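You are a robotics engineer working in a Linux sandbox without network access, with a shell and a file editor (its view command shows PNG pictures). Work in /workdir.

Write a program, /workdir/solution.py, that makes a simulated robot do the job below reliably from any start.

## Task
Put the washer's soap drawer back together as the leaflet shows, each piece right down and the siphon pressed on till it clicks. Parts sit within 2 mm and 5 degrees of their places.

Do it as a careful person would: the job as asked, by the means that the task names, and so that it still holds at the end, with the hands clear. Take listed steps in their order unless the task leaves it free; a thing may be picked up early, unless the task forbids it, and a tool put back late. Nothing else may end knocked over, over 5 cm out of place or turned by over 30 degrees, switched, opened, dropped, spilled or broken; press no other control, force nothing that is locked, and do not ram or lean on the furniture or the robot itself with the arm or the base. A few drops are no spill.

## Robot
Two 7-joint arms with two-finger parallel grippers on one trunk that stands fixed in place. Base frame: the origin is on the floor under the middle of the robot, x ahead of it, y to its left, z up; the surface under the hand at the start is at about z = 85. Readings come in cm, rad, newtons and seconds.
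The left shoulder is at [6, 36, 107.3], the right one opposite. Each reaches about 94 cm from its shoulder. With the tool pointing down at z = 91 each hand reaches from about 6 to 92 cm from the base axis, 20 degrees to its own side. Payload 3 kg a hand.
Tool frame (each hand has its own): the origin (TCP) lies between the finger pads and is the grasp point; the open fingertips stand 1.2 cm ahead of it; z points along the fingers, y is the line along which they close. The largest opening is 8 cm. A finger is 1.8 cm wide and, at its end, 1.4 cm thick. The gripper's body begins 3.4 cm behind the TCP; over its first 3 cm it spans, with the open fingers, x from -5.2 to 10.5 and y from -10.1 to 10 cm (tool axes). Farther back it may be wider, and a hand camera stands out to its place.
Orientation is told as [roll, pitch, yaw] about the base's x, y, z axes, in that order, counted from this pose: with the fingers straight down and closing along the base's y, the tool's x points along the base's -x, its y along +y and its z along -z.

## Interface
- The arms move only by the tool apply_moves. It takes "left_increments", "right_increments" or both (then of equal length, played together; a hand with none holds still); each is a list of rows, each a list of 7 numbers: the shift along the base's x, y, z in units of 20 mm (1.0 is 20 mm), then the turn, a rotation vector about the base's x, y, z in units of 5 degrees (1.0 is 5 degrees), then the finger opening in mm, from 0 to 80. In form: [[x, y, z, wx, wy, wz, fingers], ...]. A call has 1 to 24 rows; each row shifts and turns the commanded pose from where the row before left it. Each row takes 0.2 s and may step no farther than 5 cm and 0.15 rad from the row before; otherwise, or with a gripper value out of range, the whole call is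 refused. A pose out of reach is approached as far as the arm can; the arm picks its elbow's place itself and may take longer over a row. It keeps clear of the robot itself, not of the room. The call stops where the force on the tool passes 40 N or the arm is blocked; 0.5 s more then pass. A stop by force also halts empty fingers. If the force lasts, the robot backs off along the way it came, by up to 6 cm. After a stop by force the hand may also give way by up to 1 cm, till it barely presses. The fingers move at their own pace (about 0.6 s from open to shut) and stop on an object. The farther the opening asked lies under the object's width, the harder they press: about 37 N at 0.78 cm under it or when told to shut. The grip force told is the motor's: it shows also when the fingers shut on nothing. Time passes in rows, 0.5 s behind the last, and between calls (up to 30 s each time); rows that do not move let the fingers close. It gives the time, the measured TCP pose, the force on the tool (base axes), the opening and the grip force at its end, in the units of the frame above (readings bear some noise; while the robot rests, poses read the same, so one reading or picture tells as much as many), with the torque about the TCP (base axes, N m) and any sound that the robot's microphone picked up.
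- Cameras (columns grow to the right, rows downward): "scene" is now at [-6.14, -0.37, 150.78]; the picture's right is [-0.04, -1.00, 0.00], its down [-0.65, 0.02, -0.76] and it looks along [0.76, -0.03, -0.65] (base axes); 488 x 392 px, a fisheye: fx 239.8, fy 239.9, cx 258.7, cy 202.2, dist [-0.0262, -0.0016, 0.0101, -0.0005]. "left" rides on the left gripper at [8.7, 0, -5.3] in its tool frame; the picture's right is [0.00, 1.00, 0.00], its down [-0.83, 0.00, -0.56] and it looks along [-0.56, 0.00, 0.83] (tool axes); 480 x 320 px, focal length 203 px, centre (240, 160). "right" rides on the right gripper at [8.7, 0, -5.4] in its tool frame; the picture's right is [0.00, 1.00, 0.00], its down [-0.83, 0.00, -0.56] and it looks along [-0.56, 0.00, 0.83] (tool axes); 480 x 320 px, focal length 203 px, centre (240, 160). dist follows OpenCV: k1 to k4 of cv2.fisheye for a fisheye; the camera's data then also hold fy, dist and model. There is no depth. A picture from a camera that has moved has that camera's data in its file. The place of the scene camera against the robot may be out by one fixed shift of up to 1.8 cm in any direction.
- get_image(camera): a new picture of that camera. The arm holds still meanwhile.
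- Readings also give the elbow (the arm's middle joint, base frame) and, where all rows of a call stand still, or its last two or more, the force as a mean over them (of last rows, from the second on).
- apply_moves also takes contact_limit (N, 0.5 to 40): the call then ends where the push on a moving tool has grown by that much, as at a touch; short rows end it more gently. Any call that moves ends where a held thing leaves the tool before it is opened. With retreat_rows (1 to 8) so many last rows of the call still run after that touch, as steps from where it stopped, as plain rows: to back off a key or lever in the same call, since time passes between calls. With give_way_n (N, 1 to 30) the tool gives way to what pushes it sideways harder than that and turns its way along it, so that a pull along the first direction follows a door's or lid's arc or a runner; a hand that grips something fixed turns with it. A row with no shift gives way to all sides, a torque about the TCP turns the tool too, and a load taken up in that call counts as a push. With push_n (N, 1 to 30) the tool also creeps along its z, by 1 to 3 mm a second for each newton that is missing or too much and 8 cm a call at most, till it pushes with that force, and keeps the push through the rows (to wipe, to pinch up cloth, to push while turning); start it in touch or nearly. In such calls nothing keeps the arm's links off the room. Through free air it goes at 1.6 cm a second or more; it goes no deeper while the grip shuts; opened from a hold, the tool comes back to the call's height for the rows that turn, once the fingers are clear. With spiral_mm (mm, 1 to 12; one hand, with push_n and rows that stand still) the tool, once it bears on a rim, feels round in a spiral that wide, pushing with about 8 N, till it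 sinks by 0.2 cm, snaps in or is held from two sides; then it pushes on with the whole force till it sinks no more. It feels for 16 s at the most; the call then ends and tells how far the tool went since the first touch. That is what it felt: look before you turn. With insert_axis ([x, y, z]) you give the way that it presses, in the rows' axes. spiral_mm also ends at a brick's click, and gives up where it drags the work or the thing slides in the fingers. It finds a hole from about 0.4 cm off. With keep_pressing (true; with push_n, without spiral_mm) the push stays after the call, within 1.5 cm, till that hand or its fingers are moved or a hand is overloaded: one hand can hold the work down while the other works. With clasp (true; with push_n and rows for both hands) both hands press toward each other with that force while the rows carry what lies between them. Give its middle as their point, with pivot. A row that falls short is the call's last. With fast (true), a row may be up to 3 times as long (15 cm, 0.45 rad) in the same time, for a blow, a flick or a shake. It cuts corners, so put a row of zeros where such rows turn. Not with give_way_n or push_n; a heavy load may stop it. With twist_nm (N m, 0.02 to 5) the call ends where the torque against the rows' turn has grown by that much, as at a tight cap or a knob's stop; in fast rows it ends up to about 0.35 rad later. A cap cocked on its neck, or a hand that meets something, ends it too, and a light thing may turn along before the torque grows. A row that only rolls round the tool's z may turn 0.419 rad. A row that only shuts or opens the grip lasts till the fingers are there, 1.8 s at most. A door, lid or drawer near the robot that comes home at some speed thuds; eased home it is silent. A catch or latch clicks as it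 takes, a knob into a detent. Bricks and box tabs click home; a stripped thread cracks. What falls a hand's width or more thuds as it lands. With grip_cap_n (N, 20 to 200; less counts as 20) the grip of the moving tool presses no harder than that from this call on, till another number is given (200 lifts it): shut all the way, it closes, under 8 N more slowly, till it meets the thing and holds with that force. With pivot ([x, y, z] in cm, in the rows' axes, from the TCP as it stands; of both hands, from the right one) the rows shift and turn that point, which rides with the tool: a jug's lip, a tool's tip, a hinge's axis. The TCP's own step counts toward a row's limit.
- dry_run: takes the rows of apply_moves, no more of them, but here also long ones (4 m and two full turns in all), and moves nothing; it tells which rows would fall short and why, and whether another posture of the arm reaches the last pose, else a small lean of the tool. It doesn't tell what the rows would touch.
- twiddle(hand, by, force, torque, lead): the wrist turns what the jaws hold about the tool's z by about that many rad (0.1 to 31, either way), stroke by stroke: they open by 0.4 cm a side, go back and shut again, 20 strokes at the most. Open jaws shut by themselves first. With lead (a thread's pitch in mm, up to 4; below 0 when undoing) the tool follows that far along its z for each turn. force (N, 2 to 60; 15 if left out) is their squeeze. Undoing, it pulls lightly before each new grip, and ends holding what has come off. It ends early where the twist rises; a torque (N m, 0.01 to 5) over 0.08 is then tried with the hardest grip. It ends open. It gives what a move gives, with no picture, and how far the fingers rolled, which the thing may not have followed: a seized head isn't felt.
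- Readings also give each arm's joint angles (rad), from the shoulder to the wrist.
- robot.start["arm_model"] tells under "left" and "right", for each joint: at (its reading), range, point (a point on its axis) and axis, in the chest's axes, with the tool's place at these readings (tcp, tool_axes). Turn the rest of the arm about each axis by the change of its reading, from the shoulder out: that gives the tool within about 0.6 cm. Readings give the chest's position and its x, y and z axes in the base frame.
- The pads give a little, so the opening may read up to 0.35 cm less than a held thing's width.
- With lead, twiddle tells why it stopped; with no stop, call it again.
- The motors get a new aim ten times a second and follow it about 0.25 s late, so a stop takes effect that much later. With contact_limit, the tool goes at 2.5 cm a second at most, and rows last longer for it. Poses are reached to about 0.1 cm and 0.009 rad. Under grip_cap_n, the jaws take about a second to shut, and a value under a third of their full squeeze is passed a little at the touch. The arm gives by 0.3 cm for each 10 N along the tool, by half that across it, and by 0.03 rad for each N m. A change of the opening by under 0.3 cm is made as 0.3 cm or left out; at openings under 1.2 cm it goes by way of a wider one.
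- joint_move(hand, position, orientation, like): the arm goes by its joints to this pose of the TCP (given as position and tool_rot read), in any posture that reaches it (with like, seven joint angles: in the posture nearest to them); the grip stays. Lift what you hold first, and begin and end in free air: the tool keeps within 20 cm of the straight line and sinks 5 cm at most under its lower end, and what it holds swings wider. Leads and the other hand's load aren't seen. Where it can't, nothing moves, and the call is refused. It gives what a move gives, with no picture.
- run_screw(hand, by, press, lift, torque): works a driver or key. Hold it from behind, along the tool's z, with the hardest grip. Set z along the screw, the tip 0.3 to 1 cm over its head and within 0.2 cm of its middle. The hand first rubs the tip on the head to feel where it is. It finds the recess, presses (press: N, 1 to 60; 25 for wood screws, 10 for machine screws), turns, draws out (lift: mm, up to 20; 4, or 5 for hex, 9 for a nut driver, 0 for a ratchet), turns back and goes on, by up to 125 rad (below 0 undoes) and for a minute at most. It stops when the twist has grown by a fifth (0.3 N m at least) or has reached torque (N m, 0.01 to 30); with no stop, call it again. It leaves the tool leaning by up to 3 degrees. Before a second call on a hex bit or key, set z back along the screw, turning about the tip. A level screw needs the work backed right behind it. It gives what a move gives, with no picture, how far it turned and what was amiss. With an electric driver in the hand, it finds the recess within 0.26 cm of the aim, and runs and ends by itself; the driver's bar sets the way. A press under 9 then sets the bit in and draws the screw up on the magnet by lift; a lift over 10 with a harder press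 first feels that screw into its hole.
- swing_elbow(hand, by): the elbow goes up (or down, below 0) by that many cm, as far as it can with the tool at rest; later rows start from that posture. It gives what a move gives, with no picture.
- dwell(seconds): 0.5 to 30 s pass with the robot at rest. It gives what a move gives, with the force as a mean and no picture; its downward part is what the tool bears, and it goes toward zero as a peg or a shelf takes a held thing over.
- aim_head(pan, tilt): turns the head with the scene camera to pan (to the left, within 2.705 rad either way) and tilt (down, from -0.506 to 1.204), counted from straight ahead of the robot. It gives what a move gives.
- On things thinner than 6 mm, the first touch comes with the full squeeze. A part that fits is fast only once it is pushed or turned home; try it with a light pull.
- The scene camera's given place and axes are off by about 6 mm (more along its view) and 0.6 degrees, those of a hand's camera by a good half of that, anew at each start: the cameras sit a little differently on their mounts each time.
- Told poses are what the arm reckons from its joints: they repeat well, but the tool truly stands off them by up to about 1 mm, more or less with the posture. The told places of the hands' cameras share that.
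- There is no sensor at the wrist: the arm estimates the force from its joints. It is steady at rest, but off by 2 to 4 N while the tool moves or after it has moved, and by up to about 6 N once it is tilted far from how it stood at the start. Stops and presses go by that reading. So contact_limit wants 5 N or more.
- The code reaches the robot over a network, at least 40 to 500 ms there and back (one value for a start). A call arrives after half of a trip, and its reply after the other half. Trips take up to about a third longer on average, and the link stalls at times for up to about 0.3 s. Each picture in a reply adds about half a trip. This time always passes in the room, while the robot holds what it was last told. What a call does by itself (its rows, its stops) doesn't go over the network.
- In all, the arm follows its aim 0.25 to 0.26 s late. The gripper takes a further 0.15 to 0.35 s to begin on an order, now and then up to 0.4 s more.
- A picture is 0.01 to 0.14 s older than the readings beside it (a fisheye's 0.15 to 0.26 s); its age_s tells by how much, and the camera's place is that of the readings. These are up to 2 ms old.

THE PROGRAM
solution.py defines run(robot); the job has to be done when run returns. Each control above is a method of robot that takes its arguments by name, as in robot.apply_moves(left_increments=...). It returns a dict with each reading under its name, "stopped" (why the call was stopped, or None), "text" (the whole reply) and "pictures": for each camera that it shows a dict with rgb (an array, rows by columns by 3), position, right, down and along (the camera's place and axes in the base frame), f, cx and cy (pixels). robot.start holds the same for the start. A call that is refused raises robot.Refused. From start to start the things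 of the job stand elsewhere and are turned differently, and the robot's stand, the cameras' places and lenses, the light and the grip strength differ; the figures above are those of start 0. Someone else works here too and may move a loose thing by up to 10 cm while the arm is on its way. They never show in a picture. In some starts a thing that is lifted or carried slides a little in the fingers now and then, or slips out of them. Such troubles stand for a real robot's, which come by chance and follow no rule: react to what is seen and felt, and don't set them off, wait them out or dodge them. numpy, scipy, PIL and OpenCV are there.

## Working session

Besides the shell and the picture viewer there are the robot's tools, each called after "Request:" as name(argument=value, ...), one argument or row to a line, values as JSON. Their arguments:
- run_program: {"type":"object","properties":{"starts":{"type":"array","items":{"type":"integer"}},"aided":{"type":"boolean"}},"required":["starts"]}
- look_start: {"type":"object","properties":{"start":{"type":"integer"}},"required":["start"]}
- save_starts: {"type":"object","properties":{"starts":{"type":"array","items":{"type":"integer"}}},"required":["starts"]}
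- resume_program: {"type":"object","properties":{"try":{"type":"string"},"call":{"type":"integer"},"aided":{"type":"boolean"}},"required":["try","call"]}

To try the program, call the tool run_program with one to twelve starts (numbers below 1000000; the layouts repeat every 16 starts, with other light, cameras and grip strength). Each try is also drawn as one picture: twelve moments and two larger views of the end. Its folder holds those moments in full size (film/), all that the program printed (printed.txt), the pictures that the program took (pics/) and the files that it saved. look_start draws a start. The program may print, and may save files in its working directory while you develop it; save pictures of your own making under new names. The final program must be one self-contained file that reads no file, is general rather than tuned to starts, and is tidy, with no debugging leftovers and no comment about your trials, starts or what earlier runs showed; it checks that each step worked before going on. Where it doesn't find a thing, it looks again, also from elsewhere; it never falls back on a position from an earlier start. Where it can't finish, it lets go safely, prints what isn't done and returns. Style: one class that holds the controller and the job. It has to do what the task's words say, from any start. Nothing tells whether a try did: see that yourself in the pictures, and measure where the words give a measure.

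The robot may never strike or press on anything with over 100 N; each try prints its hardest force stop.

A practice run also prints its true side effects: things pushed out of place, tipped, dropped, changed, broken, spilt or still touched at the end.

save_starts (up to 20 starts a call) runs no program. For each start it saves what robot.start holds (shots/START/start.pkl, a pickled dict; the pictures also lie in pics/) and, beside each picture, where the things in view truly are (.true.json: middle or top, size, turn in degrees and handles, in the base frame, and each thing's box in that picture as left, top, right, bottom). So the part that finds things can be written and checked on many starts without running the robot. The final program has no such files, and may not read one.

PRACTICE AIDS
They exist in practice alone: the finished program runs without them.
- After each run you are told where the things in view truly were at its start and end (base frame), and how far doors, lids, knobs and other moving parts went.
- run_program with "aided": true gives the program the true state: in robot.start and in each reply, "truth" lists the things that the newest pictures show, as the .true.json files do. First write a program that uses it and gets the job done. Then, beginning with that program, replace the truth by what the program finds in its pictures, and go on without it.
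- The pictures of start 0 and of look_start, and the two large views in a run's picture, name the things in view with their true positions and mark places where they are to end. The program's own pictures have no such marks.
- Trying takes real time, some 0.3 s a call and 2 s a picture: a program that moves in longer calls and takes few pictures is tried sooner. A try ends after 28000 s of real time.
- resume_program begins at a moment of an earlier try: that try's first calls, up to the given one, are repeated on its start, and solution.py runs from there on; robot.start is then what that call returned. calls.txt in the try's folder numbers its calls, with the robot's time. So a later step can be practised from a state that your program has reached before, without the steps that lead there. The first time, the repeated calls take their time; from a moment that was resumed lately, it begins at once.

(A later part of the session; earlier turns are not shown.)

```bash
cd /workdir && cat src/a_geo.py
```

```text
"""Puts a washer's soap drawer back together with two arms and their cameras.

Lengths are in cm and poses are 4 x 4 matrices. Every piece has a model made of convex solids,
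with its origin at the middle of its foot and its axes as they lie in the finished drawer. The
models are fitted to the edges in the pictures, and they also keep the hands clear of things.
"""
from collections import Counter
from itertools import chain, islice, product
from types import SimpleNamespace as Record

import cv2
import numpy as np
from scipy.ndimage import gaussian_filter, gaussian_filter1d
from scipy.optimize import differential_evolution
from scipy.spatial import ConvexHull
from scipy.spatial.transform import Rotation


# ---------------------------------------------------------------------------- geometry

X, Y, Z = np.eye(3)


def shift(x=0.0, y=0.0, z=0.0):
    pose = np.eye(4)
    pose[:3, 3] = x, y, z
    return pose


def twist(six):
    """The pose given by a shift and a rotation vector in rad."""
    pose = shift(*six[:3])
    pose[:3, :3] = cv2.Rodrigues(np.array(six[3:], float))[0]
    return pose


def turn(x=0.0, y=0.0, z=0.0):
    """The pose given by a rotation vector in degrees."""
    return twist(np.radians([0, 0, 0, x, y, z]))


def axes(y, z, origin=(0, 0, 0)):
    """The pose that has these y and z axes."""
    pose = shift(*origin)
    pose[:3, :3] = np.column_stack([np.cross(y, z), y, z])
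    return pose


def inverse(pose):
    return np.linalg.inv(pose)


def carry(pose, points):
    return np.asarray(points, float) @ pose[:3, :3].T + pose[:3, 3]


def unit(vectors):
    return vectors / np.maximum(np.linalg.norm(vectors, axis=-1, keepdims=True), 1e-9)


def rotation_vector(pose):
    return Rotation.from_matrix(pose[:3, :3]).as_rotvec()


def heading(vector):
    return np.degrees(np.arctan2(vector[1], vector[0]))


def wrapped(degrees):
    return (degrees + 180) % 360 - 180


def turn_about(point, x=0.0, y=0.0, z=0.0):
    return shift(*point) @ turn(x, y, z) @ shift(*np.negative(point))


def levelled(pose, height):
    """The pose of a thing that stands flat at this height."""
    return shift(*pose[:2, 3], height) @ turn(z=heading(pose[:3, 0]))


def half_turned(pose, middle):
    """The pose turned by 180 degrees about the vertical through a point of its own."""
    return turn_about(carry(pose, middle), z=180) @ pose


def backed_off(tool, distance):
    """A tool pose raised as nearly straight up as a thing between the fingers allows."""
    return shift(*distance * unit(Z - tool[2, 1] * tool[:3, 1])) @ tool


def ramp(value, low, high):
    return np.clip((value - low) / (high - low), 0, 1)


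def spread(start, end, spacing=0.5):
    """Evenly spaced points on a line, and the line's direction at each."""
    start, end = np.array(start, float), np.array(end, float)
    count = max(1, round(np.linalg.norm(end - start) / spacing))
    points = start + (np.arange(count)[:, None] + 0.5) / count * (end - start)
    return points, np.tile(unit(end - start), (count, 1))


def box(xs, ys, zs, bevel=0.0, pose=np.eye(4)):
    """A solid, given by its corners and by the pose that they are counted from."""
    corners = np.array(list(product(xs, ys, zs)), float)
    if bevel:
        inward = bevel * np.sign(corners.mean(0) - corners)
        corners = np.vstack([corners + inward * (1 - np.eye(3)[k]) for k in range(3)])
    return corners, pose


def ring(radius, z, count=24):
    angles = np.arange(count) * 2 * np.pi / count
    return np.column_stack([radius * np.cos(angles), radius * np.sin(angles), np.full(count, z)])


def rod(radius, low, high, bevel=0.08):
    rings = [ring(radius - bevel, low), ring(radius, low + bevel),
             ring(radius, high - bevel), ring(radius - bevel, high)]
    return np.vstack(rings), np.eye(4)


def boxes_round(solids):
    """The bounding boxes of solids, as their poses and their half sizes."""
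    frames = [pose @ shift(*(points.min(0) + points.max(0)) / 2) for points, pose in solids]
    return np.array(frames), np.array([np.ptp(points, axis=0) / 2 for points, _ in solids])


def placed(pose, boxes):
    return pose @ boxes[0], boxes[1]


def joined(groups):
    groups = [(np.zeros((0, 4, 4)), np.zeros((0, 3)))] + list(groups)
    return tuple(np.concatenate(column) for column in zip(*groups))


def clearance(first, second):
    """How far two sets of boxes are apart at least, by separating axes; below 0 they overlap."""
    (frames_a, half_a), (frames_b, half_b) = first, second
    if not len(half_a) or not len(half_b):
        return np.inf
    relative = np.linalg.inv(frames_a)[:, None] @ frames_b[None]
    rot, offset = relative[..., :3, :3], relative[..., :3, 3]
    by_a = abs(offset) - half_a[:, None] - np.einsum("nmij,mj->nmi", abs(rot), half_b)
    by_b = (abs(np.einsum("nmij,nmi->nmj", rot, offset)) - half_b[None]
            - np.einsum("nmij,ni->nmj", abs(rot), half_a))
    apart = np.maximum(by_a.max(2), by_b.max(2))
    a, b = np.nonzero(apart < 2.0)
    if len(a):
        rot, offset = rot[a, b], offset[a, b]
        lines = np.cross(np.eye(3)[None, :, None], rot.transpose(0, 2, 1)[:, None])
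        lines = lines.reshape(-1, 9, 3)
        length = np.linalg.norm(lines, axis=2)
        by_edges = (abs(lines @ offset[..., None]) - abs(lines) @ half_a[a, :, None]
                    - abs(lines @ rot) @ half_b[b, :, None])[..., 0] / np.maximum(length, 1e-6)
        apart[a, b] = np.maximum(apart[a, b], np.where(length > 0.01, by_edges, -np.inf).max(1))
    return apart.min()


def in_the_way(boxes, eye, points, beyond=False):
    """Which rays from the eye meet a box before their point, or also beyond it."""
    rays = (points - eye).astype(np.float32)
    end = np.inf if beyond else 1 - 0.25 / np.linalg.norm(rays, axis=1)
    met = np.zeros(len(points), bool)
    for frame, half in zip(*boxes):
        rot = frame[:3, :3].astype(np.float32)
        start = (eye - frame[:3, 3]) @ rot
        pace = 1 / (rot.T @ rays.T + 1e-12)
        middle, span = -start[:, None] * pace, half[:, None] * abs(pace)
        enter, leave = (middle - span).max(0), (middle + span).min(0)
        met |= (enter < leave) & (enter < end) & (leave > 0)
    return met


def pierces(hulls, eye, points):
    """Which endless rays from the eye through the points meet one of these convex solids."""
    met = np.zeros(len(points), bool)
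    for planes in hulls:
        pace = (points - eye) @ planes[:, :3].T
        at = -(planes[:, :3] @ eye + planes[:, 3]) / np.where(pace == 0, 1e-12, pace)
        enter = np.where(pace < 0, at, 0).max(1)
        met |= enter < np.where(pace >= 0, at, np.inf).min(1)
    return met


# ---------------------------------------------------------------------------- models

# The robot: the side of each arm, and the hand in its tool frame.
SIDES = {"left": 1, "right": -1}
OTHER = {"left": "right", "right": "left"}
DOWN = turn(y=180)
FINGER = boxes_round([box((-0.9, 0.9), (0, 1.45), (-0.5, 1.2)), box((-1, 1), (0.8, 2.05), (-1.4, -0.5)),
                      box((-1.1, 1.1), (1, 2.65), (-3.6, -1.4))])
PALM = boxes_round([box((-2, 2), (-9.4, 9.4), (-4.6, -3.45)), box((-2.3, 2.3), (-10.1, 10.1), (-10.5, -4.4)),
                    box((-1.25, 1.25), (-1.5, 1.5), (-1.25, 1.25), pose=shift(9.2, 0, -6.6) @ turn(y=-34)),
                    box((2, 8.5), (-1.4, 1.4), (-10, -7)), box((-5.3, -2), (-2, 2), (-8.2, -4.2)),
                    box((-4.6, 4.6), (-4.6, 4.6), (-27, -9.5)), box((4, 9.5), (-4, 4), (-19, -12.5))])
WIDE_OPEN, NEARLY_SHUT = 8.0, 1.3
FINGERTIP = box((-0.9, 0.9), (0, 1.45), (1.2,))[0]


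def fingers(gap):
    return joined(placed(turn(z=way) @ shift(y=gap / 2), FINGER) for way in (0, 180))


def hand_boxes(pose, gap):
    return placed(pose, joined([fingers(gap), PALM]))


def model(colour, solids, rests, lines=(), hole=None, bulk=None, grasps=(), **more):
    """A thing's solids and the points on its edges, each with the normals of its two faces.

    rests: the ways it can lie, each a turn and the height of its most telling cross section.
    lines: thin marks on it, each from a point to a point, and 1 if light or -1 if dark.
    hole: the middle, radius and depth of a round hole through a plate.
    bulk: the solids that stand for it when room is reckoned, if not its own.
    """
    hulls, edges = [], []
    for points, _ in solids:
        hull = ConvexHull(points)
        hulls.append(np.unique(hull.equations.round(6), axis=0))
        for face, neighbours in enumerate(hull.neighbors):
            for other in neighbours[neighbours > face]:
                normals = hull.equations[[face, other], :3]
                if normals[0] @ normals[1] < 0.9999:
                    ends = points[np.intersect1d(hull.simplices[face], hull.simplices[other])]
                    if np.linalg.norm(ends[0] - ends[1]) > 0.19:
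                        edges += [(*spot, normals, False) for spot in zip(*spread(*ends))]
    if hole:
        middle, radius, depth = hole
        for way, up in product(ring(1.0, 0.0), (-1, 1)):
            edges.append((middle + radius * way + up * depth / 2 * Z, np.cross(Z, way),
                          np.array([-way, up * Z]), True))
    points, along, normals, inner = map(np.array, zip(*edges))
    marks = [(*spot, sign) for start, end, sign in lines for spot in zip(*spread(start, end, 0.4))]
    boxes, corners = boxes_round(bulk or solids), np.vstack([corners for corners, _ in solids])
    return Record(colour=colour, hulls=hulls, boxes=boxes, rests=rests, corners=corners,
                  middle=(corners.min(0) + corners.max(0)) / 2,
                  points=points, along=along, normals=normals, inner=inner,
                  marks=[np.array(column) for column in zip(*marks)],
                  grasps=[grasp for grasp in grasps if grasp.width < WIDE_OPEN - 0.5
                          and clearance(placed(grasp.pose, PALM), boxes) > 0.4], **more)


def pinches(tip, closing, approach, width, leans, cost=0.0, final=False, on_ground=False):
    """Grasps whose fingertips reach to tip, leaning about the closing line, both ways round.

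    final: the piece can be fitted when held so. on_ground: the fingertips may touch the table."""
    grasps = []
    for lean, way in product(leans, (1, -1)):
        base = axes(way * np.array(closing), approach, tip)
        sin, cos = np.sin(np.radians(lean)), np.cos(np.radians(lean))
        pose = base @ shift(-0.35 * sin, 0, -1.2 * cos - 0.9 * abs(sin)) @ turn(y=lean)
        grasps.append(Record(pose=pose, width=width, final=final, on_ground=on_ground, cost=cost, becomes=None))
    return grasps


def askew(grasps, axis, angles):
    """Grasps for tight places: turned about an axis, so that the jaws swing the piece into line."""
    return [Record(pose=turn_about(carry(grasp.pose, 0.35 * Z), *way * angle * axis) @ grasp.pose,
                   width=grasp.width / np.cos(np.radians(angle)) + 1.8 * np.tan(np.radians(angle)),
                   final=False, on_ground=grasp.on_ground, cost=grasp.cost + 2 + angle / 10, becomes=grasp)
            for grasp, angle, way in product(grasps, angles, (1, -1))]


LEANS = (0, -10, 10, -20, 20, -30, 30)
WIDE_LEANS = (0, -15, 15, -30, 30, -42, 42)
FEW_LEANS = (0, -25, 25)


def rim_pinches(rim, normal, width):
    """Grasps by the faces of a flat piece, from points of its rim that come with the way out there."""
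    grasps = []
    for (edge, out), depth in product(rim, (1.4, 0.8)):
        straight = pinches(edge - depth * out, normal, -out, width, WIDE_LEANS, 3.5 - 1.5 * depth, final=out[2] > 0)
        grasps += straight + askew(straight[:2], np.cross(out, normal), (20, 40))
    return grasps


def plate(colour, width, slot, holder):
    """The gate or the divider: a flat piece with a tab, which goes into its slot either way round."""
    grasps = pinches((0, 0, 4.9), Y, -Z, 0.3, LEANS, final=True)
    for side in (1, -1):
        grasps += pinches((0, 0.1 * side, 1.3), X, side * Y, width, (0,), on_ground=True)
        for z, closing, across in ((2.2, X, width), (3.3, Z, 6.6)):
            for leans, cost in (((0,), 2), ((-18, 18), 4), ((-32, 32), 7)):
                straight = pinches((0, 0.1 * side, z), closing, side * Y, across, leans, cost, on_ground=True)
                grasps += straight + askew(straight, Y, (15, 30))
    rim = [((0, 0, 6.6), Z)] + [((x, 0, 0), -Z) for x in (-1.3, 1.3)]
    rim += [((side * width / 2, 0, z), side * X) for side, z in product((1, -1), (0.9, 3.5))]
    grasps += rim_pinches(rim, Y, 0.3)
    return model(colour, [box((-width / 2, width / 2), (-0.15, 0.15), (0, 4.45)),
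                          box((-1.08, 1.08), (-0.15, 0.15), (4.45, 6.6))],
                 rests=[(turn(x=90), 0.25)], grasps=grasps, seat=shift(*slot, 0.4), entry=4.6,
                 arrivals=[turn(), turn(z=180)], holder=shift(*holder, 0))


def siphon():
    """When it lies, its x axis is taken to point down."""
    grasps = pinches((0, 0, 5.1), Y, -Z, 1.4, WIDE_LEANS[:5], final=True)
    for z, width, cost in ((1.1, 1.8, 0), (2.4, 1.8, 1), (5.7, 1.4, 1)):
        straight = pinches((0.65, 0, z), Y, X, width, WIDE_LEANS, cost)
        straight += pinches((0.3, 0, z), Y, X, width, (0,), cost + 1.5)
        grasps += straight + askew(straight, X, (15, 30, 45))
        for roll in (turn(z=-8), turn(z=8)):
            grasps += pinches(carry(roll, (0.38, 0, z)), roll[:3, 1], roll[:3, 0], width, WIDE_LEANS[:5], cost + 2)
    grasps += pinches((0.2, 0, 3.4), Z, X, 6.8, WIDE_LEANS, cost=1)
    parts = (0.88, 0, 3.4), (0.68, 3.3, 6.8)
    bulk = [box((-0.95 * radius, 0.95 * radius), (-0.4 * radius, 0.4 * radius), (low, high), pose=turn(z=spin))
            for (radius, low, high), spin in product(parts, (0, 60, 120))]
    return model("blue", [rod(*part) for part in parts], [(turn(y=90), 0.9), (turn(), 3.0)], bulk=bulk,
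                 grasps=grasps, seat=shift(3.0, -7.2, 0.6), entry=3.0,
                 arrivals=[turn(z=spin) for spin in range(0, 360, 15)])


def cover():
    """It may arrive with its near edge first, and fall flat when let go."""
    grasps = pinches((0, 2.2, 1.1), X, -Z, 0.8, LEANS, final=True)
    grasps += pinches((0, 2.25, 1.35), Y, -Z, 3.3, LEANS, cost=1.5)
    for y in (-3.2, 3.2):
        grasps += pinches((0, y, 0.15), X, -Z, 5.1, LEANS, cost=2)
        for roll in (turn(y=-22), turn(y=22)):
            grasps += pinches(carry(shift(0, y, 0.45) @ roll, 0.85 * Z), roll[:3, 0], roll[:3, 2], 4.8,
                              WIDE_LEANS[:5], cost=2, on_ground=True)
    rim = [((2.55 * side, y, 0.45), side * X) for side, y in product((1, -1), (-3.3, 0, 3.3))]
    rim += [((x, 4.75 * side, 0.45), side * Y) for side, x in product((1, -1), (-1.5, 1.5))]
    grasps += rim_pinches(rim, Z, 0.75)
    solids = [box((-2.55, 2.55), (-4.75, 4.75), (0.62, 0.84)), box((-1.9, 1.9), (-3.9, 4.3), (0, 0.62)),
              box((-2.23, 2.23), (-3.8, 4.5), (0.2, 0.62)), box((-1.68, 1.68), (-4.55, 4.75), (0.2, 0.62)),
              box((-0.4, 0.4), (0.6, 3.9), (0.8, 2.47), bevel=0.08)]
    rests = [(turn(), 0.8), (turn(y=180 - 37), 1.5), (turn(y=180 + 37), 1.5), (turn(x=197), 1.5)]
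    return model("blue", solids, rests, hole=(np.array([0, -1.96, 0.73]), 0.83, 0.22),
                 grasps=grasps, seat=shift(3.0, -5.25, 4.38), entry=2.4,
                 arrivals=[turn_about((-2.3, 0, 0.62), y=-tilt) for tilt in (0, 4, 7, 10)])


def front():
    """It slides down on the shell's flange, by the rails on its back."""
    grasps = []
    for x in (0, -1.2, 1.2, -2.5, 2.5, -4.5, 4.5):
        straight = pinches((x, 0, 5.6), Y, -Z, 1.6, LEANS, cost=abs(x) / 3, final=True)
        shallow = pinches((x, 0, 6.05), Y, -Z, 1.6, (0,), cost=abs(x) / 3 + 1, final=True)
        grasps += straight + shallow + askew(straight[:2], X, (8,)) + askew(shallow, X, (15, 22))
    for x in (-4.5, -2.0, 2.0, 4.5):
        grasps += pinches((x, 0.6, 3.5), Z, Y, 7.0, FEW_LEANS, cost=abs(x) / 4)
        grasps += pinches((x, -0.9, 3.5), Z, -Y, 7.0, FEW_LEANS, cost=abs(x) / 4)
        grasps += pinches((x, 0, 1.7), Y, Z, 1.6, FEW_LEANS, cost=2)
    solids = [box((-6.8, 6.8), (-0.8, 0.8), (0, 7), bevel=0.22),
              box((-6.6, -5.6), (-1.5, -0.7), (0, 5)), box((5.6, 6.6), (-1.5, -0.7), (0, 5)),
              box((-6.6, 6.6), (-1.5, -0.7), (4.85, 5.2))]
    return model("white", solids, [(turn(), 6.5), (turn(x=90), 2.0), (turn(x=-90), 1.4)],
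                 grasps=grasps, seat=shift(0, 10.85, 0.15), entry=4.85, arrivals=[turn()])


def shell():
    """The drawer's body, with the siphon's post and the ribs of the two slots."""
    solids = [box((x - 0.1, x + 0.1), (-9.8, 9.8), (0.13, 5)) for x in (-5.37, 0.6, 5.37)]
    solids += [box((-5.4, 5.4), (-9.98, -9.8), (0.13, 5)), box((-6.09, 6.09), (9.8, 9.98), (0.15, 4.93)),
               box((-5.3, 5.3), (-9.8, 9.8), (0.15, 0.38)), box((2.6, 3.4), (-7.6, -6.8), (0.3, 3.5))]
    lines = [((x - 0.65, y, 0.4), (x + 0.65, y, 0.4), -1) for x, y in ((3.0, 4.98), (-2.4, 4.34), (-2.4, 3.65))]
    lines.append(((0.56, -9, 4.97), (0.56, 9, 4.97), 1))
    ribs = [box((x - 0.25, x + 0.25), (y - 0.55, y + 0.55), (0.3, 4.8))
            for x, y in ((-5.05, -3.5), (0.25, -3.5), (0.95, 0), (5.05, 0))]
    return model("white", solids, [(turn(), 4.9)], lines, bulk=solids + ribs)


MODELS = {
    "mat": model("green", [box((-9.3, 9.3), (-27.8, 27.8), (-0.05, 0))], [(turn(), 0.02)]),
    "shell": shell(),
    "gate": plate("blue", 5.5, slot=(-2.4, -3.5), holder=(-5.2, 15.5)),
    "divider": plate("grey", 4.35, slot=(3.0, 0.0), holder=(3.3, 15.5)),
    "siphon": siphon(),
    "cover": cover(),
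    "front": front(),
}
ORDER = ("gate", "divider", "siphon", "cover", "front")

# The workplace, counted from the middle of the kit board's mat.
TABLE_HEIGHT = 85.0
BOARD_HEIGHT = 1.1
PASSING_HEIGHT = 8.5
CARRYING_HEIGHTS = (2.2, 3.6, 7.1)
GROUND = boxes_round([box((-60, 60), (-90, 90), (-9, -BOARD_HEIGHT)),
                      box((-9.5, 9.5), (-28, 28), (-9, 0))])
LEAFLET = boxes_round([box((0, 0.6), (-7, 35), (0, 30.6), pose=shift(10.3, 0, -1.1) @ turn(y=14.8)),
                       box((10.2, 22.5), (-7, 35), (-1.1, -0.7))])
OFF_TABLE = boxes_round([box((-200, -36), (-200, 200), (-2, -BOARD_HEIGHT))])
HOLDERS = boxes_round([box((x - 1.7, x + 1.7), (15.5 + y - 0.35, 15.5 + y + 0.35), (0, 1.4))
                       for x, y in product((-5.2, 3.3), (-0.55, 0.55))])
KEEP_OUT = boxes_round([box((26, 60), (-90, 90), (-2, 60)),      # shelf and machines along the wall
                        box((21.4, 26), (-45, -22), (-2, 16)),    # the cleaner
                        box((19.4, 22), (-45, -22), (-2, 6)),     # its knobs
                        box((21.4, 26), (-16.5, 90), (5, 36)),    # the press, and all behind the leaflet
                        box((19.8, 26), (-19, -7), (-2, 2.3)),    # the press's foot
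                        box((-2, 29), (-2.2, 2.2), (-2.2, 2.2),   # the press's lever
                            pose=shift(13, -16, 36.4) @ turn(y=39)),
                        box((16, 60), (-90, -45), (-2, 23)),      # till
                        box((-9, 4), (-90, -45), (-2, 2)),        # button tray
                        box((-8, -1), (30.7, 43.5), (-2, 3.2)),   # brush
                        box((-10, 60), (48, 90), (-2, 4)),        # soap and scale
                        box((16, 60), (37, 90), (-2, 20))])       # printer

HOVER = 6.5        # how far short of a grasp the hand stops to look
LOOKING_GAP = 4.0  # the least opening with which the fingers leave the view free
FULL_PUSH = 31.0   # newtons
WOUND_SHOULDER = 1.65, 2.5  # rad of the first joint, past which an empty and a laden arm are unwound
GLIMPSED, FOUND, SURE = 0.2, 0.35, 0.6  # shares of a thing's outline that the pictures bear out
HANDOVER_COST, FAILURE_COST, UNFIT = 4.0, 2.0, 100.0
AMISS = 0.5  # how far from its seat a piece has to be seen for the pictures to be sure of it
NUDGES = ((0, 0), (0, -0.13), (0, 0.13), (-0.15, 0), (0.15, 0), *product((-0.15, 0.15), (-0.13, 0.13)),
          (0, -0.25), (0, 0.25), (-0.28, 0), (0.28, 0))  # tried in turn where a piece catches
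MISHAPS_PER_HOLD = MISSES_PER_PLACE = 3
STEPS_PER_PIECE = 48
```

```bash
cd /workdir && sed -n 1,330p src/d_job.py
```

```text
    # ------------------------------------------------------------------------ finding things

    def middle(self, name):
        return carry(self.places[name], MODELS[name].middle)

    def note(self, name, pose):
        """Keeps a thing's pose. What sits in the drawer goes with it."""
        if name == "shell" and self.done:
            moved = pose @ inverse(self.places[name])
            self.places.update({piece: moved @ self.places[piece] for piece in self.done})
        if name == "siphon" and abs(pose[2, 2]) < 0.9:
            pose = pose @ turn(z=heading(-pose[2, :2]))
        self.places[name] = pose

    def find_mat(self, view):
        """Finds the kit board's mat roughly, in one picture; returns whether it is there."""
        rough = self.candidates("mat", [view], (65, 0), (42, 60), [TABLE_HEIGHT + BOARD_HEIGHT], range(-24, 25, 4), 2)
        pose, agreement = self.best_fit("mat", rough, [view], (2, 2, 0.01, 1e-4, 1e-4, 0.1))
        if agreement > GLIMPSED:
            self.places["mat"] = pose
        return agreement > GLIMPSED

    def find_board(self):
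        """Draws the hands back, and finds the kit board with the scene camera and then with a hand's."""
        for hand, side in SIDES.items():
            x, y, z = self.aim[hand][:3, 3]
            self.move(hand, shift(min(x, 44), y, max(z, 110)) @ DOWN)
            self.move(hand, shift(40, 38 * side, max(z, 110)) @ DOWN)
        for pan, tilt in ((0, 0.72), (0.3, 0.6), (-0.3, 0.6), (0, 0.95)):
            self.robot.aim_head(pan=pan, tilt=tilt)
            self.state = self.robot.dwell(seconds=0.5)
            for hand, side in reversed(SIDES.items()) if self.find_mat(self.take_view("scene")) else ():
                for view in self.look_round(hand, carry(self.places["mat"], (-1, 13 * side, 2)), 1, (32, 36), room=7):
                    self.balance_colours([view])
                    if self.find_mat(view):
                        return
        raise RuntimeError("the kit board is not in sight")

    def find_shell(self, views):
        """Finds the drawer's shell anywhere on or by the kit board."""
        mat = self.places["mat"]
        yaws = heading(mat[:3, 0]) + np.arange(-40, 41, 5)
        rough = self.candidates("shell", views, mat[:2, 3], (24, 30), [mat[2, 3]], yaws, 3) if views else []
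        pose, agreement = self.best_fit("shell", rough, views, (1.5, 1.5, 0.5, 0.003, 0.003, 0.1))
        if agreement < 0.15:
            raise RuntimeError("the drawer's shell is not in sight")
        self.note("shell", pose)

    def follow_shell(self, views, guesses=()):
        """Fits the shell anew, since it slides easily, together with other things; returns their poses."""
        flat = levelled(self.places["shell"], self.places["mat"][2, 3])
        shell, *poses = self.refine([self.guess("shell", flat, (0.3, 0.3, 0.07, 0.002, 0.002, 0.03)), *guesses],
                                    views, (7, 4, 3, 2), view_play=0.08)
        if self.agreement("shell", shell, views) < FOUND:
            self.follow_board(views[-1].camera)
            raise RuntimeError("the drawer's shell was not where it had been")
        self.note("shell", shell)
        return poses

    def follow_board(self, hand):
        """Finds the shell anew, and the kit board, which may have been dragged along with it."""
        views = self.look_round(hand, self.middle("shell"), 4, (28, 34))
        mat, before = self.places["mat"], self.places["shell"]
        self.find_shell(views)
        dragged = levelled(self.places["shell"] @ inverse(before) @ mat, mat[2, 3])
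        pose, agreement = self.best_fit("mat", [mat, dragged], views, (0.5, 0.5, 0.01, 1e-4, 1e-4, 0.02))
        if agreement > FOUND and self.mismatch("mat", pose, mat) > AMISS:
            self.places["mat"] = pose

    def spot(self, name, views, middle, extent, likely=()):
        """The best pose for a piece round a point, or among likely poses, and its agreement."""
        floors, own_middle = self.places["mat"][2, 3] - np.array([0, BOARD_HEIGHT]), MODELS[name].middle
        play = 0.7, 0.7, 0.4, 0.1, 0.1, 0.15
        rough = self.candidates(name, views, middle[:2], extent, floors, range(0, 360, 15), 2)
        rough += [half_turned(pose, own_middle) for pose in rough]
        pose, agreement = self.best_fit(name, [*likely, *rough], views, play, outline_wanted=60)
        if agreement < GLIMPSED:
            return pose, agreement
        near = [pose @ shift(*way * 0.7 * axis) for way, axis in product((1, -1), (X, Y, Z))]
        near += [pose @ turn_about(own_middle, *180 * axis) for axis in (X, Y, Z)]
        return self.best_fit(name, [pose, *near], views, play, outline_wanted=60)

    def survey(self, distances):
        """Finds all things, and learns how the cameras sit on the hands."""
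        self.places, self.site, views = {}, None, []
        self.find_board()
        for hand, side in SIDES.items():
            seen = self.look_round(hand, carry(self.places["mat"], (-1, 13 * side, 2)), 3, distances + 6, room=3.5)
            seen += self.look_round(hand, carry(self.places["mat"], (0, 0, 3)), 3, distances, room=3.5)
            if len(seen) < 3:
                raise RuntimeError(f"the {hand} hand has no place to look from")
            self.balance_colours(seen)
            views += seen
        self.places["mat"], = self.refine([self.guess("mat", self.places["mat"], (1, 1, 0.5, 0.001, 0.001, 0.02))],
                                          views, (10, 6))
        self.find_shell(views)
        self.calibrate(views)
        if min(self.agreement(name, pose, views) for name, pose in self.places.items()) < GLIMPSED:
            raise RuntimeError("the pictures do not agree with one another")
        for name in ("front", "mat", "gate", "divider", "cover", "siphon"):
            mat = self.places["mat"]
            if name == "mat":  # once more, since the front may have passed for one of its ends
                pose, agreement = self.best_fit(name, [mat @ shift(y=y) for y in range(-8, 9)], views,
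                                                (0.1, 0.5, 0.01, 1e-4, 1e-4, 0.003), reaches=(6, 3))
            elif hasattr(MODELS[name], "holder"):
                pose, agreement = self.best_fit(name, [mat @ MODELS[name].holder], views,
                                                (0.3, 0.1, 0.05, 0.02, 0.005, 0.02), reaches=(4, 3, 2))
            else:
                pose, agreement = self.spot(name, views, mat[:3, 3], (26, 44))
            if agreement > FOUND:
                self.note(name, pose)
        self.calibrate(views)
        self.site = self.places["mat"]

    def calibrate(self, views):
        """Fits all things and the cameras' mounts together."""
        guesses = [self.guess(name, levelled(pose, pose[2, 3]), (0.5, 0.5, 0.5, 0.001, 0.001, 0.03))
                   if name in ("mat", "shell") else self.guess(name, pose, (0.3, 0.3, 0.2, 0.05, 0.05, 0.05))
                   for name, pose in self.places.items()]
        for guess, pose in zip(guesses, self.refine(guesses, views, (7, 5, 3, 2), view_play=0.05, calibrate=True)):
            self.note(guess.name, pose)

    def search(self, name):
        """Looks for a piece where it was last, and then all over the workplace. The longer it
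        takes, the poorer a likeness will do."""
        mat, thing = self.places["mat"], MODELS[name]
        areas = [carry(mat, (x, y, 1)) for x, y in ((0, -22), (0, 22), (0, 0), (-20, -15), (-20, 15), (-5, -40))]
        if name in self.last_seen:
            last = np.r_[min(self.last_seen[name][0], mat[0, 3] + 8), self.last_seen[name][1], mat[2, 3] + 1]
            areas = [last] + sorted(areas, key=lambda area: np.linalg.norm(area - last))
        likely = [self.seat(name)] + ([mat @ thing.holder] if hasattr(thing, "holder") else [])
        best = None, 0.0
        for looks, (distances, area) in enumerate(product(((26, 32), (19, 23)), areas)):
            hand = "left" if area[1] > mat[1, 3] else "right"
            views = self.look_round(hand, area, 4, distances)
            if self.missed("shell", views):
                self.follow_board(hand)
            if len(views) > 1:
                found = self.spot(name, views, area, (20, 20), likely + self.tumbled(name, views, area))
                best = max(best, found, key=lambda entry: entry[1])
            if best[1] > max(SURE - 0.04 * looks, FOUND):
                return self.note(name, best[0])
        raise LookupError(f"the {name} is not to be found")

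    def missed(self, name, views):
        """Whether the views should show a thing well, and do not."""
        pose = self.places[name]
        return (sum(len(self.outline(view, name, pose)[0]) for view in views) > 25
                and self.best_fit(name, [pose], views, (0.15, 0.15, 0.1, 0.01, 0.01, 0.02))[1] < GLIMPSED)

    # ------------------------------------------------------------------------ planning

    def seat(self, name):
        return self.places["shell"] @ MODELS[name].seat

    def stance(self, hand, name, pose, grasp, obstacles, plays=(0.8, 0.45)):
        """What it costs to have the hand on a piece that rests at pose, and the opening to use.

        plays: the room to leave between each finger and the piece, in the order of choice."""
        best, tool = (np.inf, None), pose @ grasp.pose
        reserve = 0.3 * self.reserve if self.load(hand) else self.reserve
        if tool[2, 2] > -0.6 or self.strain(hand, tool, reserve) == np.inf:
            return best
        hover = backed_off(tool, HOVER)
        load = name and Record(name=name, grasp=grasp)
        above = [hover, self.lifted(hover, grasp.width), self.lifted(tool, grasp.width, load)]
        strain = max(self.strain(hand, other, reserve) for other in [tool] + above)
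        if strain == np.inf:
            return best
        strain += 2 * ramp(SIDES[hand] * (self.places["mat"] - tool)[1, 3], 5, 25)
        overhead = joined([hand_boxes(other, max(grasp.width + 1.6, LOOKING_GAP)) for other in above]
                          + [self.forearm(hand, other) for other in (tool, above[-1])])
        room_overhead = clearance(overhead, obstacles) - 0.6
        for price, play in enumerate(plays):
            opening = float(np.clip(grasp.width + 2 * play, NEARLY_SHUT, WIDE_OPEN))
            if clearance(hand_boxes(tool, opening), self.ground()) > (-0.3 if grasp.on_ground else 0.02):
                hands = joined(hand_boxes(backed_off(tool, back), opening) for back in (0, 1.5, 3.5))
                room = min(clearance(hands, obstacles), room_overhead)
                if room > 0.15 * reserve:
                    best = min(best, (strain + price + 2 * ramp(room, 1.0, 0.1), opening))
            if best[0] < strain + 1:
                break
        return best

    def seating(self, hand, name, grasp):
        """The cheapest way to bring a piece home with this grasp: the cost, the arrival and the opening."""
        best = np.inf, None, None
        if grasp.final:
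            obstacles, seat = self.obstacles([name]), self.seat(name)
            for arrival in sorted(MODELS[name].arrivals, key=lambda a: self.strain(hand, seat @ a @ grasp.pose))[:6]:
                cost, opening = self.stance(hand, name, seat @ arrival, grasp, obstacles, plays=(0.6, 0.25))
                cost += 250 * (1 - arrival[2, 2])
                if cost < best[0]:
                    best = cost, arrival, opening
        return best

    def meeting(self, name, grasps):
        """Where the hands best hold a piece together with these grasps: the cost and its pose."""
        left, right = grasps["left"].pose, grasps["right"].pose
        across = left[:3, 2] - right[:3, 2]
        if np.linalg.norm(across) < 0.5 or clearance(*(hand_boxes(grasp.pose, min(grasp.width + 1.8, WIDE_OPEN))
                                                       for grasp in grasps.values())) < 0.4:
            return np.inf, None
        down = left[:3, 2] + right[:3, 2]
        down = unit(down) if np.linalg.norm(down) > 0.1 else left[:3, 0]
        own = axes(-unit(across), unit(np.cross(across, np.cross(-down, across))), (left + right)[:3, 3] / 2)
        x, y, z = self.places["mat"][:3, 3]
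        spot = (max(x - 20, 50), np.clip(0, y - 10, y + 10)) if x > 63 else (54, y - 22)
        best, others = (np.inf, None), joined([self.obstacles([name]), self.ground()])
        for rise, yaw, roll in product((4, 7, 11, 17), (0, -25, 25), (0, -40, 40, -90, 90, 180)):
            pose = shift(*spot, z + rise) @ turn(z=yaw) @ turn(y=roll) @ inverse(own)
            cost = abs(yaw) / 50 + (rise - 4) / 4 + sum(self.strain(hand, pose @ grasps[hand].pose) for hand in SIDES)
            if cost < best[0] and all(clearance(self.body(pose @ grasp.pose, WIDE_OPEN, Record(name=name, grasp=grasp)),
                                                others) > 2 for grasp in grasps.values()):
                best = cost, pose
        return best

    def endings(self, name):
        """For each hand, the grasps that bring a piece home, each with its cost, cheapest first."""
        endings = {hand: [(grasp.cost + self.seating(hand, name, grasp)[0], grasp) for grasp in MODELS[name].grasps]
                   for hand in SIDES}
        return {hand: sorted((entry for entry in entries if entry[0] < np.inf), key=lambda entry: entry[0])
                for hand, entries in endings.items()}

    def handing(self, hand, name, grasp, endings):
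        """The cheapest way home by way of the other hand: the cost, its grasp and where they meet."""
        best = np.inf, None, None
        for ending, second in endings[OTHER[hand]]:
            ending += HANDOVER_COST + FAILURE_COST * self.failed[OTHER[hand], id(second)]
            if ending < best[0]:
                cost, pose = self.meeting(name, {hand: grasp, OTHER[hand]: second})
                if ending + cost < best[0]:
                    best = ending + cost, second, pose
        return best

    def takings(self, name, pose, without=()):
        """The ways to take a piece up from a pose, cheapest first."""
        obstacles, ways = self.obstacles([name, *without]), []
        for hand, grasp in product(SIDES, MODELS[name].grasps):
            cost, opening = self.stance(hand, name, pose, grasp, obstacles)
            swung = pose @ grasp.pose @ inverse((grasp.becomes or grasp).pose)
            if cost < np.inf and (not grasp.becomes or clearance(placed(swung, MODELS[name].boxes), obstacles) > -0.2):
                cost += grasp.cost + FAILURE_COST * (self.failed[hand, id(grasp)] + self.failed[hand] / 2)
                ways.append(Record(cost=cost, name=name, hand=hand, grasp=grasp, opening=opening))
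        return sorted(ways, key=lambda way: way.cost)

    def route(self, name, pose, endings, without=()):
        """The way to take a piece up from which it is best brought home, or None."""
        best = np.inf, None
        for way in self.takings(name, pose, without):
            if way.cost < best[0]:
                hold = way.grasp.becomes or way.grasp
                onward = min([cost - hold.cost for cost, grasp in endings[way.hand] if grasp is hold], default=np.inf)
                if min(onward, best[0] - way.cost) > HANDOVER_COST + 2:
                    onward = min(onward, self.handing(way.hand, name, hold, endings)[0])
                if way.cost + onward < best[0]:
                    best = way.cost + onward, way
        return best[1]

    @staticmethod
    def touch(points, slide, pressed, yaw, lean, roll, opening, aside, place):
        """A pose that sets a fingertip to a piece's points to slide it: behind it, at a place between its
        foot and its top, or else pressed on it, at a place along it. bite: how well it catches."""
        ahead, across, middle = unit(slide), unit(np.cross(Z, slide)), points.mean(0)
        foot, top = points[:, 2].min(), points[:, 2].max()
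        tool = turn(z=yaw) @ turn(x=roll) @ turn(y=lean) @ DOWN
        tip = carry(tool @ shift(y=opening / 2), FINGERTIP)
        spot = middle + 0.3 * aside * np.ptp(points @ across) * across
        lane = points[np.argsort(abs((points - spot) @ across))[:len(points) // 4]]
        rear, length = ((lane - spot) @ ahead).min(), np.ptp(lane @ ahead)
        if pressed:
            level, bite = top, 0.2
            spot = spot + (rear + (0.25 + 0.5 * place) * length) * ahead
        else:
            level = foot + (0.05 if place < 0.25 else 1.6 * place)
            bite = lane[:, 2].max() - level - tip[(tip @ ahead).argmax(), 2] + tip[:, 2].min()
            spot = spot + (rear - np.ptp(tip @ ahead) / 2 - 0.5) * ahead
        return Record(pose=shift(*(spot - tip.mean(0))[:2], level - tip[:, 2].min()) @ tool, width=float(opening),
                      on_ground=level < foot + 0.1, pressed=pressed, rise=top - level + 0.5, bite=bite,
                      cost=4 * pressed + abs(aside) + ramp(bite, 0.8, 0.15) + abs(lean) / 45)

    def pushing(self, name, slide, cost):
        """The best touch to slide a piece by so much, with its hand, or None. The hand comes down
        where the slide ends, and reaches back over the piece."""
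        pose, obstacles, ground = self.places[name], self.obstacles([name]), self.ground()
        own = placed(pose, MODELS[name].boxes)
        points = carry(shift(z=-np.clip(clearance(own, ground), -0.4, 0.4)) @ pose, MODELS[name].points)
        rolls = name == "siphon" and np.linalg.norm(np.cross(slide, pose[:3, 2])) < 3.1

        def way(numbers, pressed):
            touch = self.touch(points, slide, pressed, *numbers)
            start = hand_boxes(touch.pose, touch.width)
            swept = joined(placed(shift(*share * slide + rise * Z), start)
                           for share, rise in product((0, 0.33, 0.67, 1), (0, touch.rise)))
            room = clearance(swept, obstacles)
            lacks = [0.3 - room, -clearance(swept, ground), 0.17 - touch.bite,
                     0 if pressed else 0.3 - clearance(start, own)]
            if max(lacks) > 0:
                return Record(cost=UNFIT + 10 + np.maximum(lacks, 0).sum())
            strain, hand = min((self.stance(hand, None, shift(*slide), touch, obstacles, plays=(0,))[0]
                                + self.strain(hand, shift(z=touch.rise) @ touch.pose), hand) for hand in SIDES)
            return Record(cost=min(cost + strain + touch.cost + 2 * ramp(room, 1.5, 0.3), UNFIT + 20),
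                          name=name, hand=hand, touch=touch, slide=slide)

        bounds = (-200, 200), (-45, 45), (-15, 0), (NEARLY_SHUT, WIDE_OPEN), (-1, 1), (0, 1)
        for pressed in (False, True) if rolls or np.ptp(points[:, 2]) < 0.6 else (False,):
            found = differential_evolution(lambda numbers: way(numbers, pressed).cost, bounds, seed=0, tol=0,
                                           strategy="randtobest1bin", popsize=12, maxiter=25, polish=False)
            if found.fun < UNFIT:
                return way(found.x, pressed)
        return None

    def sliding(self, name):
        """A way to slide a piece to where it can be taken, or else has more room; or None. It may
        brush along things, which turn it into line."""
        pose, boxes, obstacles, slides = self.places[name], MODELS[name].boxes, self.obstacles([name]), []
        barriers = joined([obstacles, placed(shift(z=-0.5), self.ground())])
        start = clearance(placed(pose, boxes), obstacles)
        for angle, length in product(range(0, 360, 30), (3, 5.5)):
            slide, across = carry(turn(z=angle), [length * X, Y])
            for yaw, aside in product((0, -12, 12, -24, 24), (0, -0.5, 0.5)):
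                lined_up = shift(*aside * across) @ turn_about(self.middle(name), z=yaw) @ pose
                on_the_way = [placed(shift(*step) @ lined_up, boxes) for step in (*spread(0 * slide, slide)[0], slide)]
                if clearance(joined(on_the_way), barriers) > min(start - 0.1, 0.1):
                    gain = min(clearance(on_the_way[-1], obstacles), 8) - start - 0.2 * slide[0]
                    gain += 8 * bool(self.takings(name, shift(*slide) @ lined_up))
                    cost = abs(yaw) / 12 + abs(aside) + FAILURE_COST * self.failed[(name, *slide)] - gain
                    slides += [(slide, cost)] * int(gain > 0)
                    break
```

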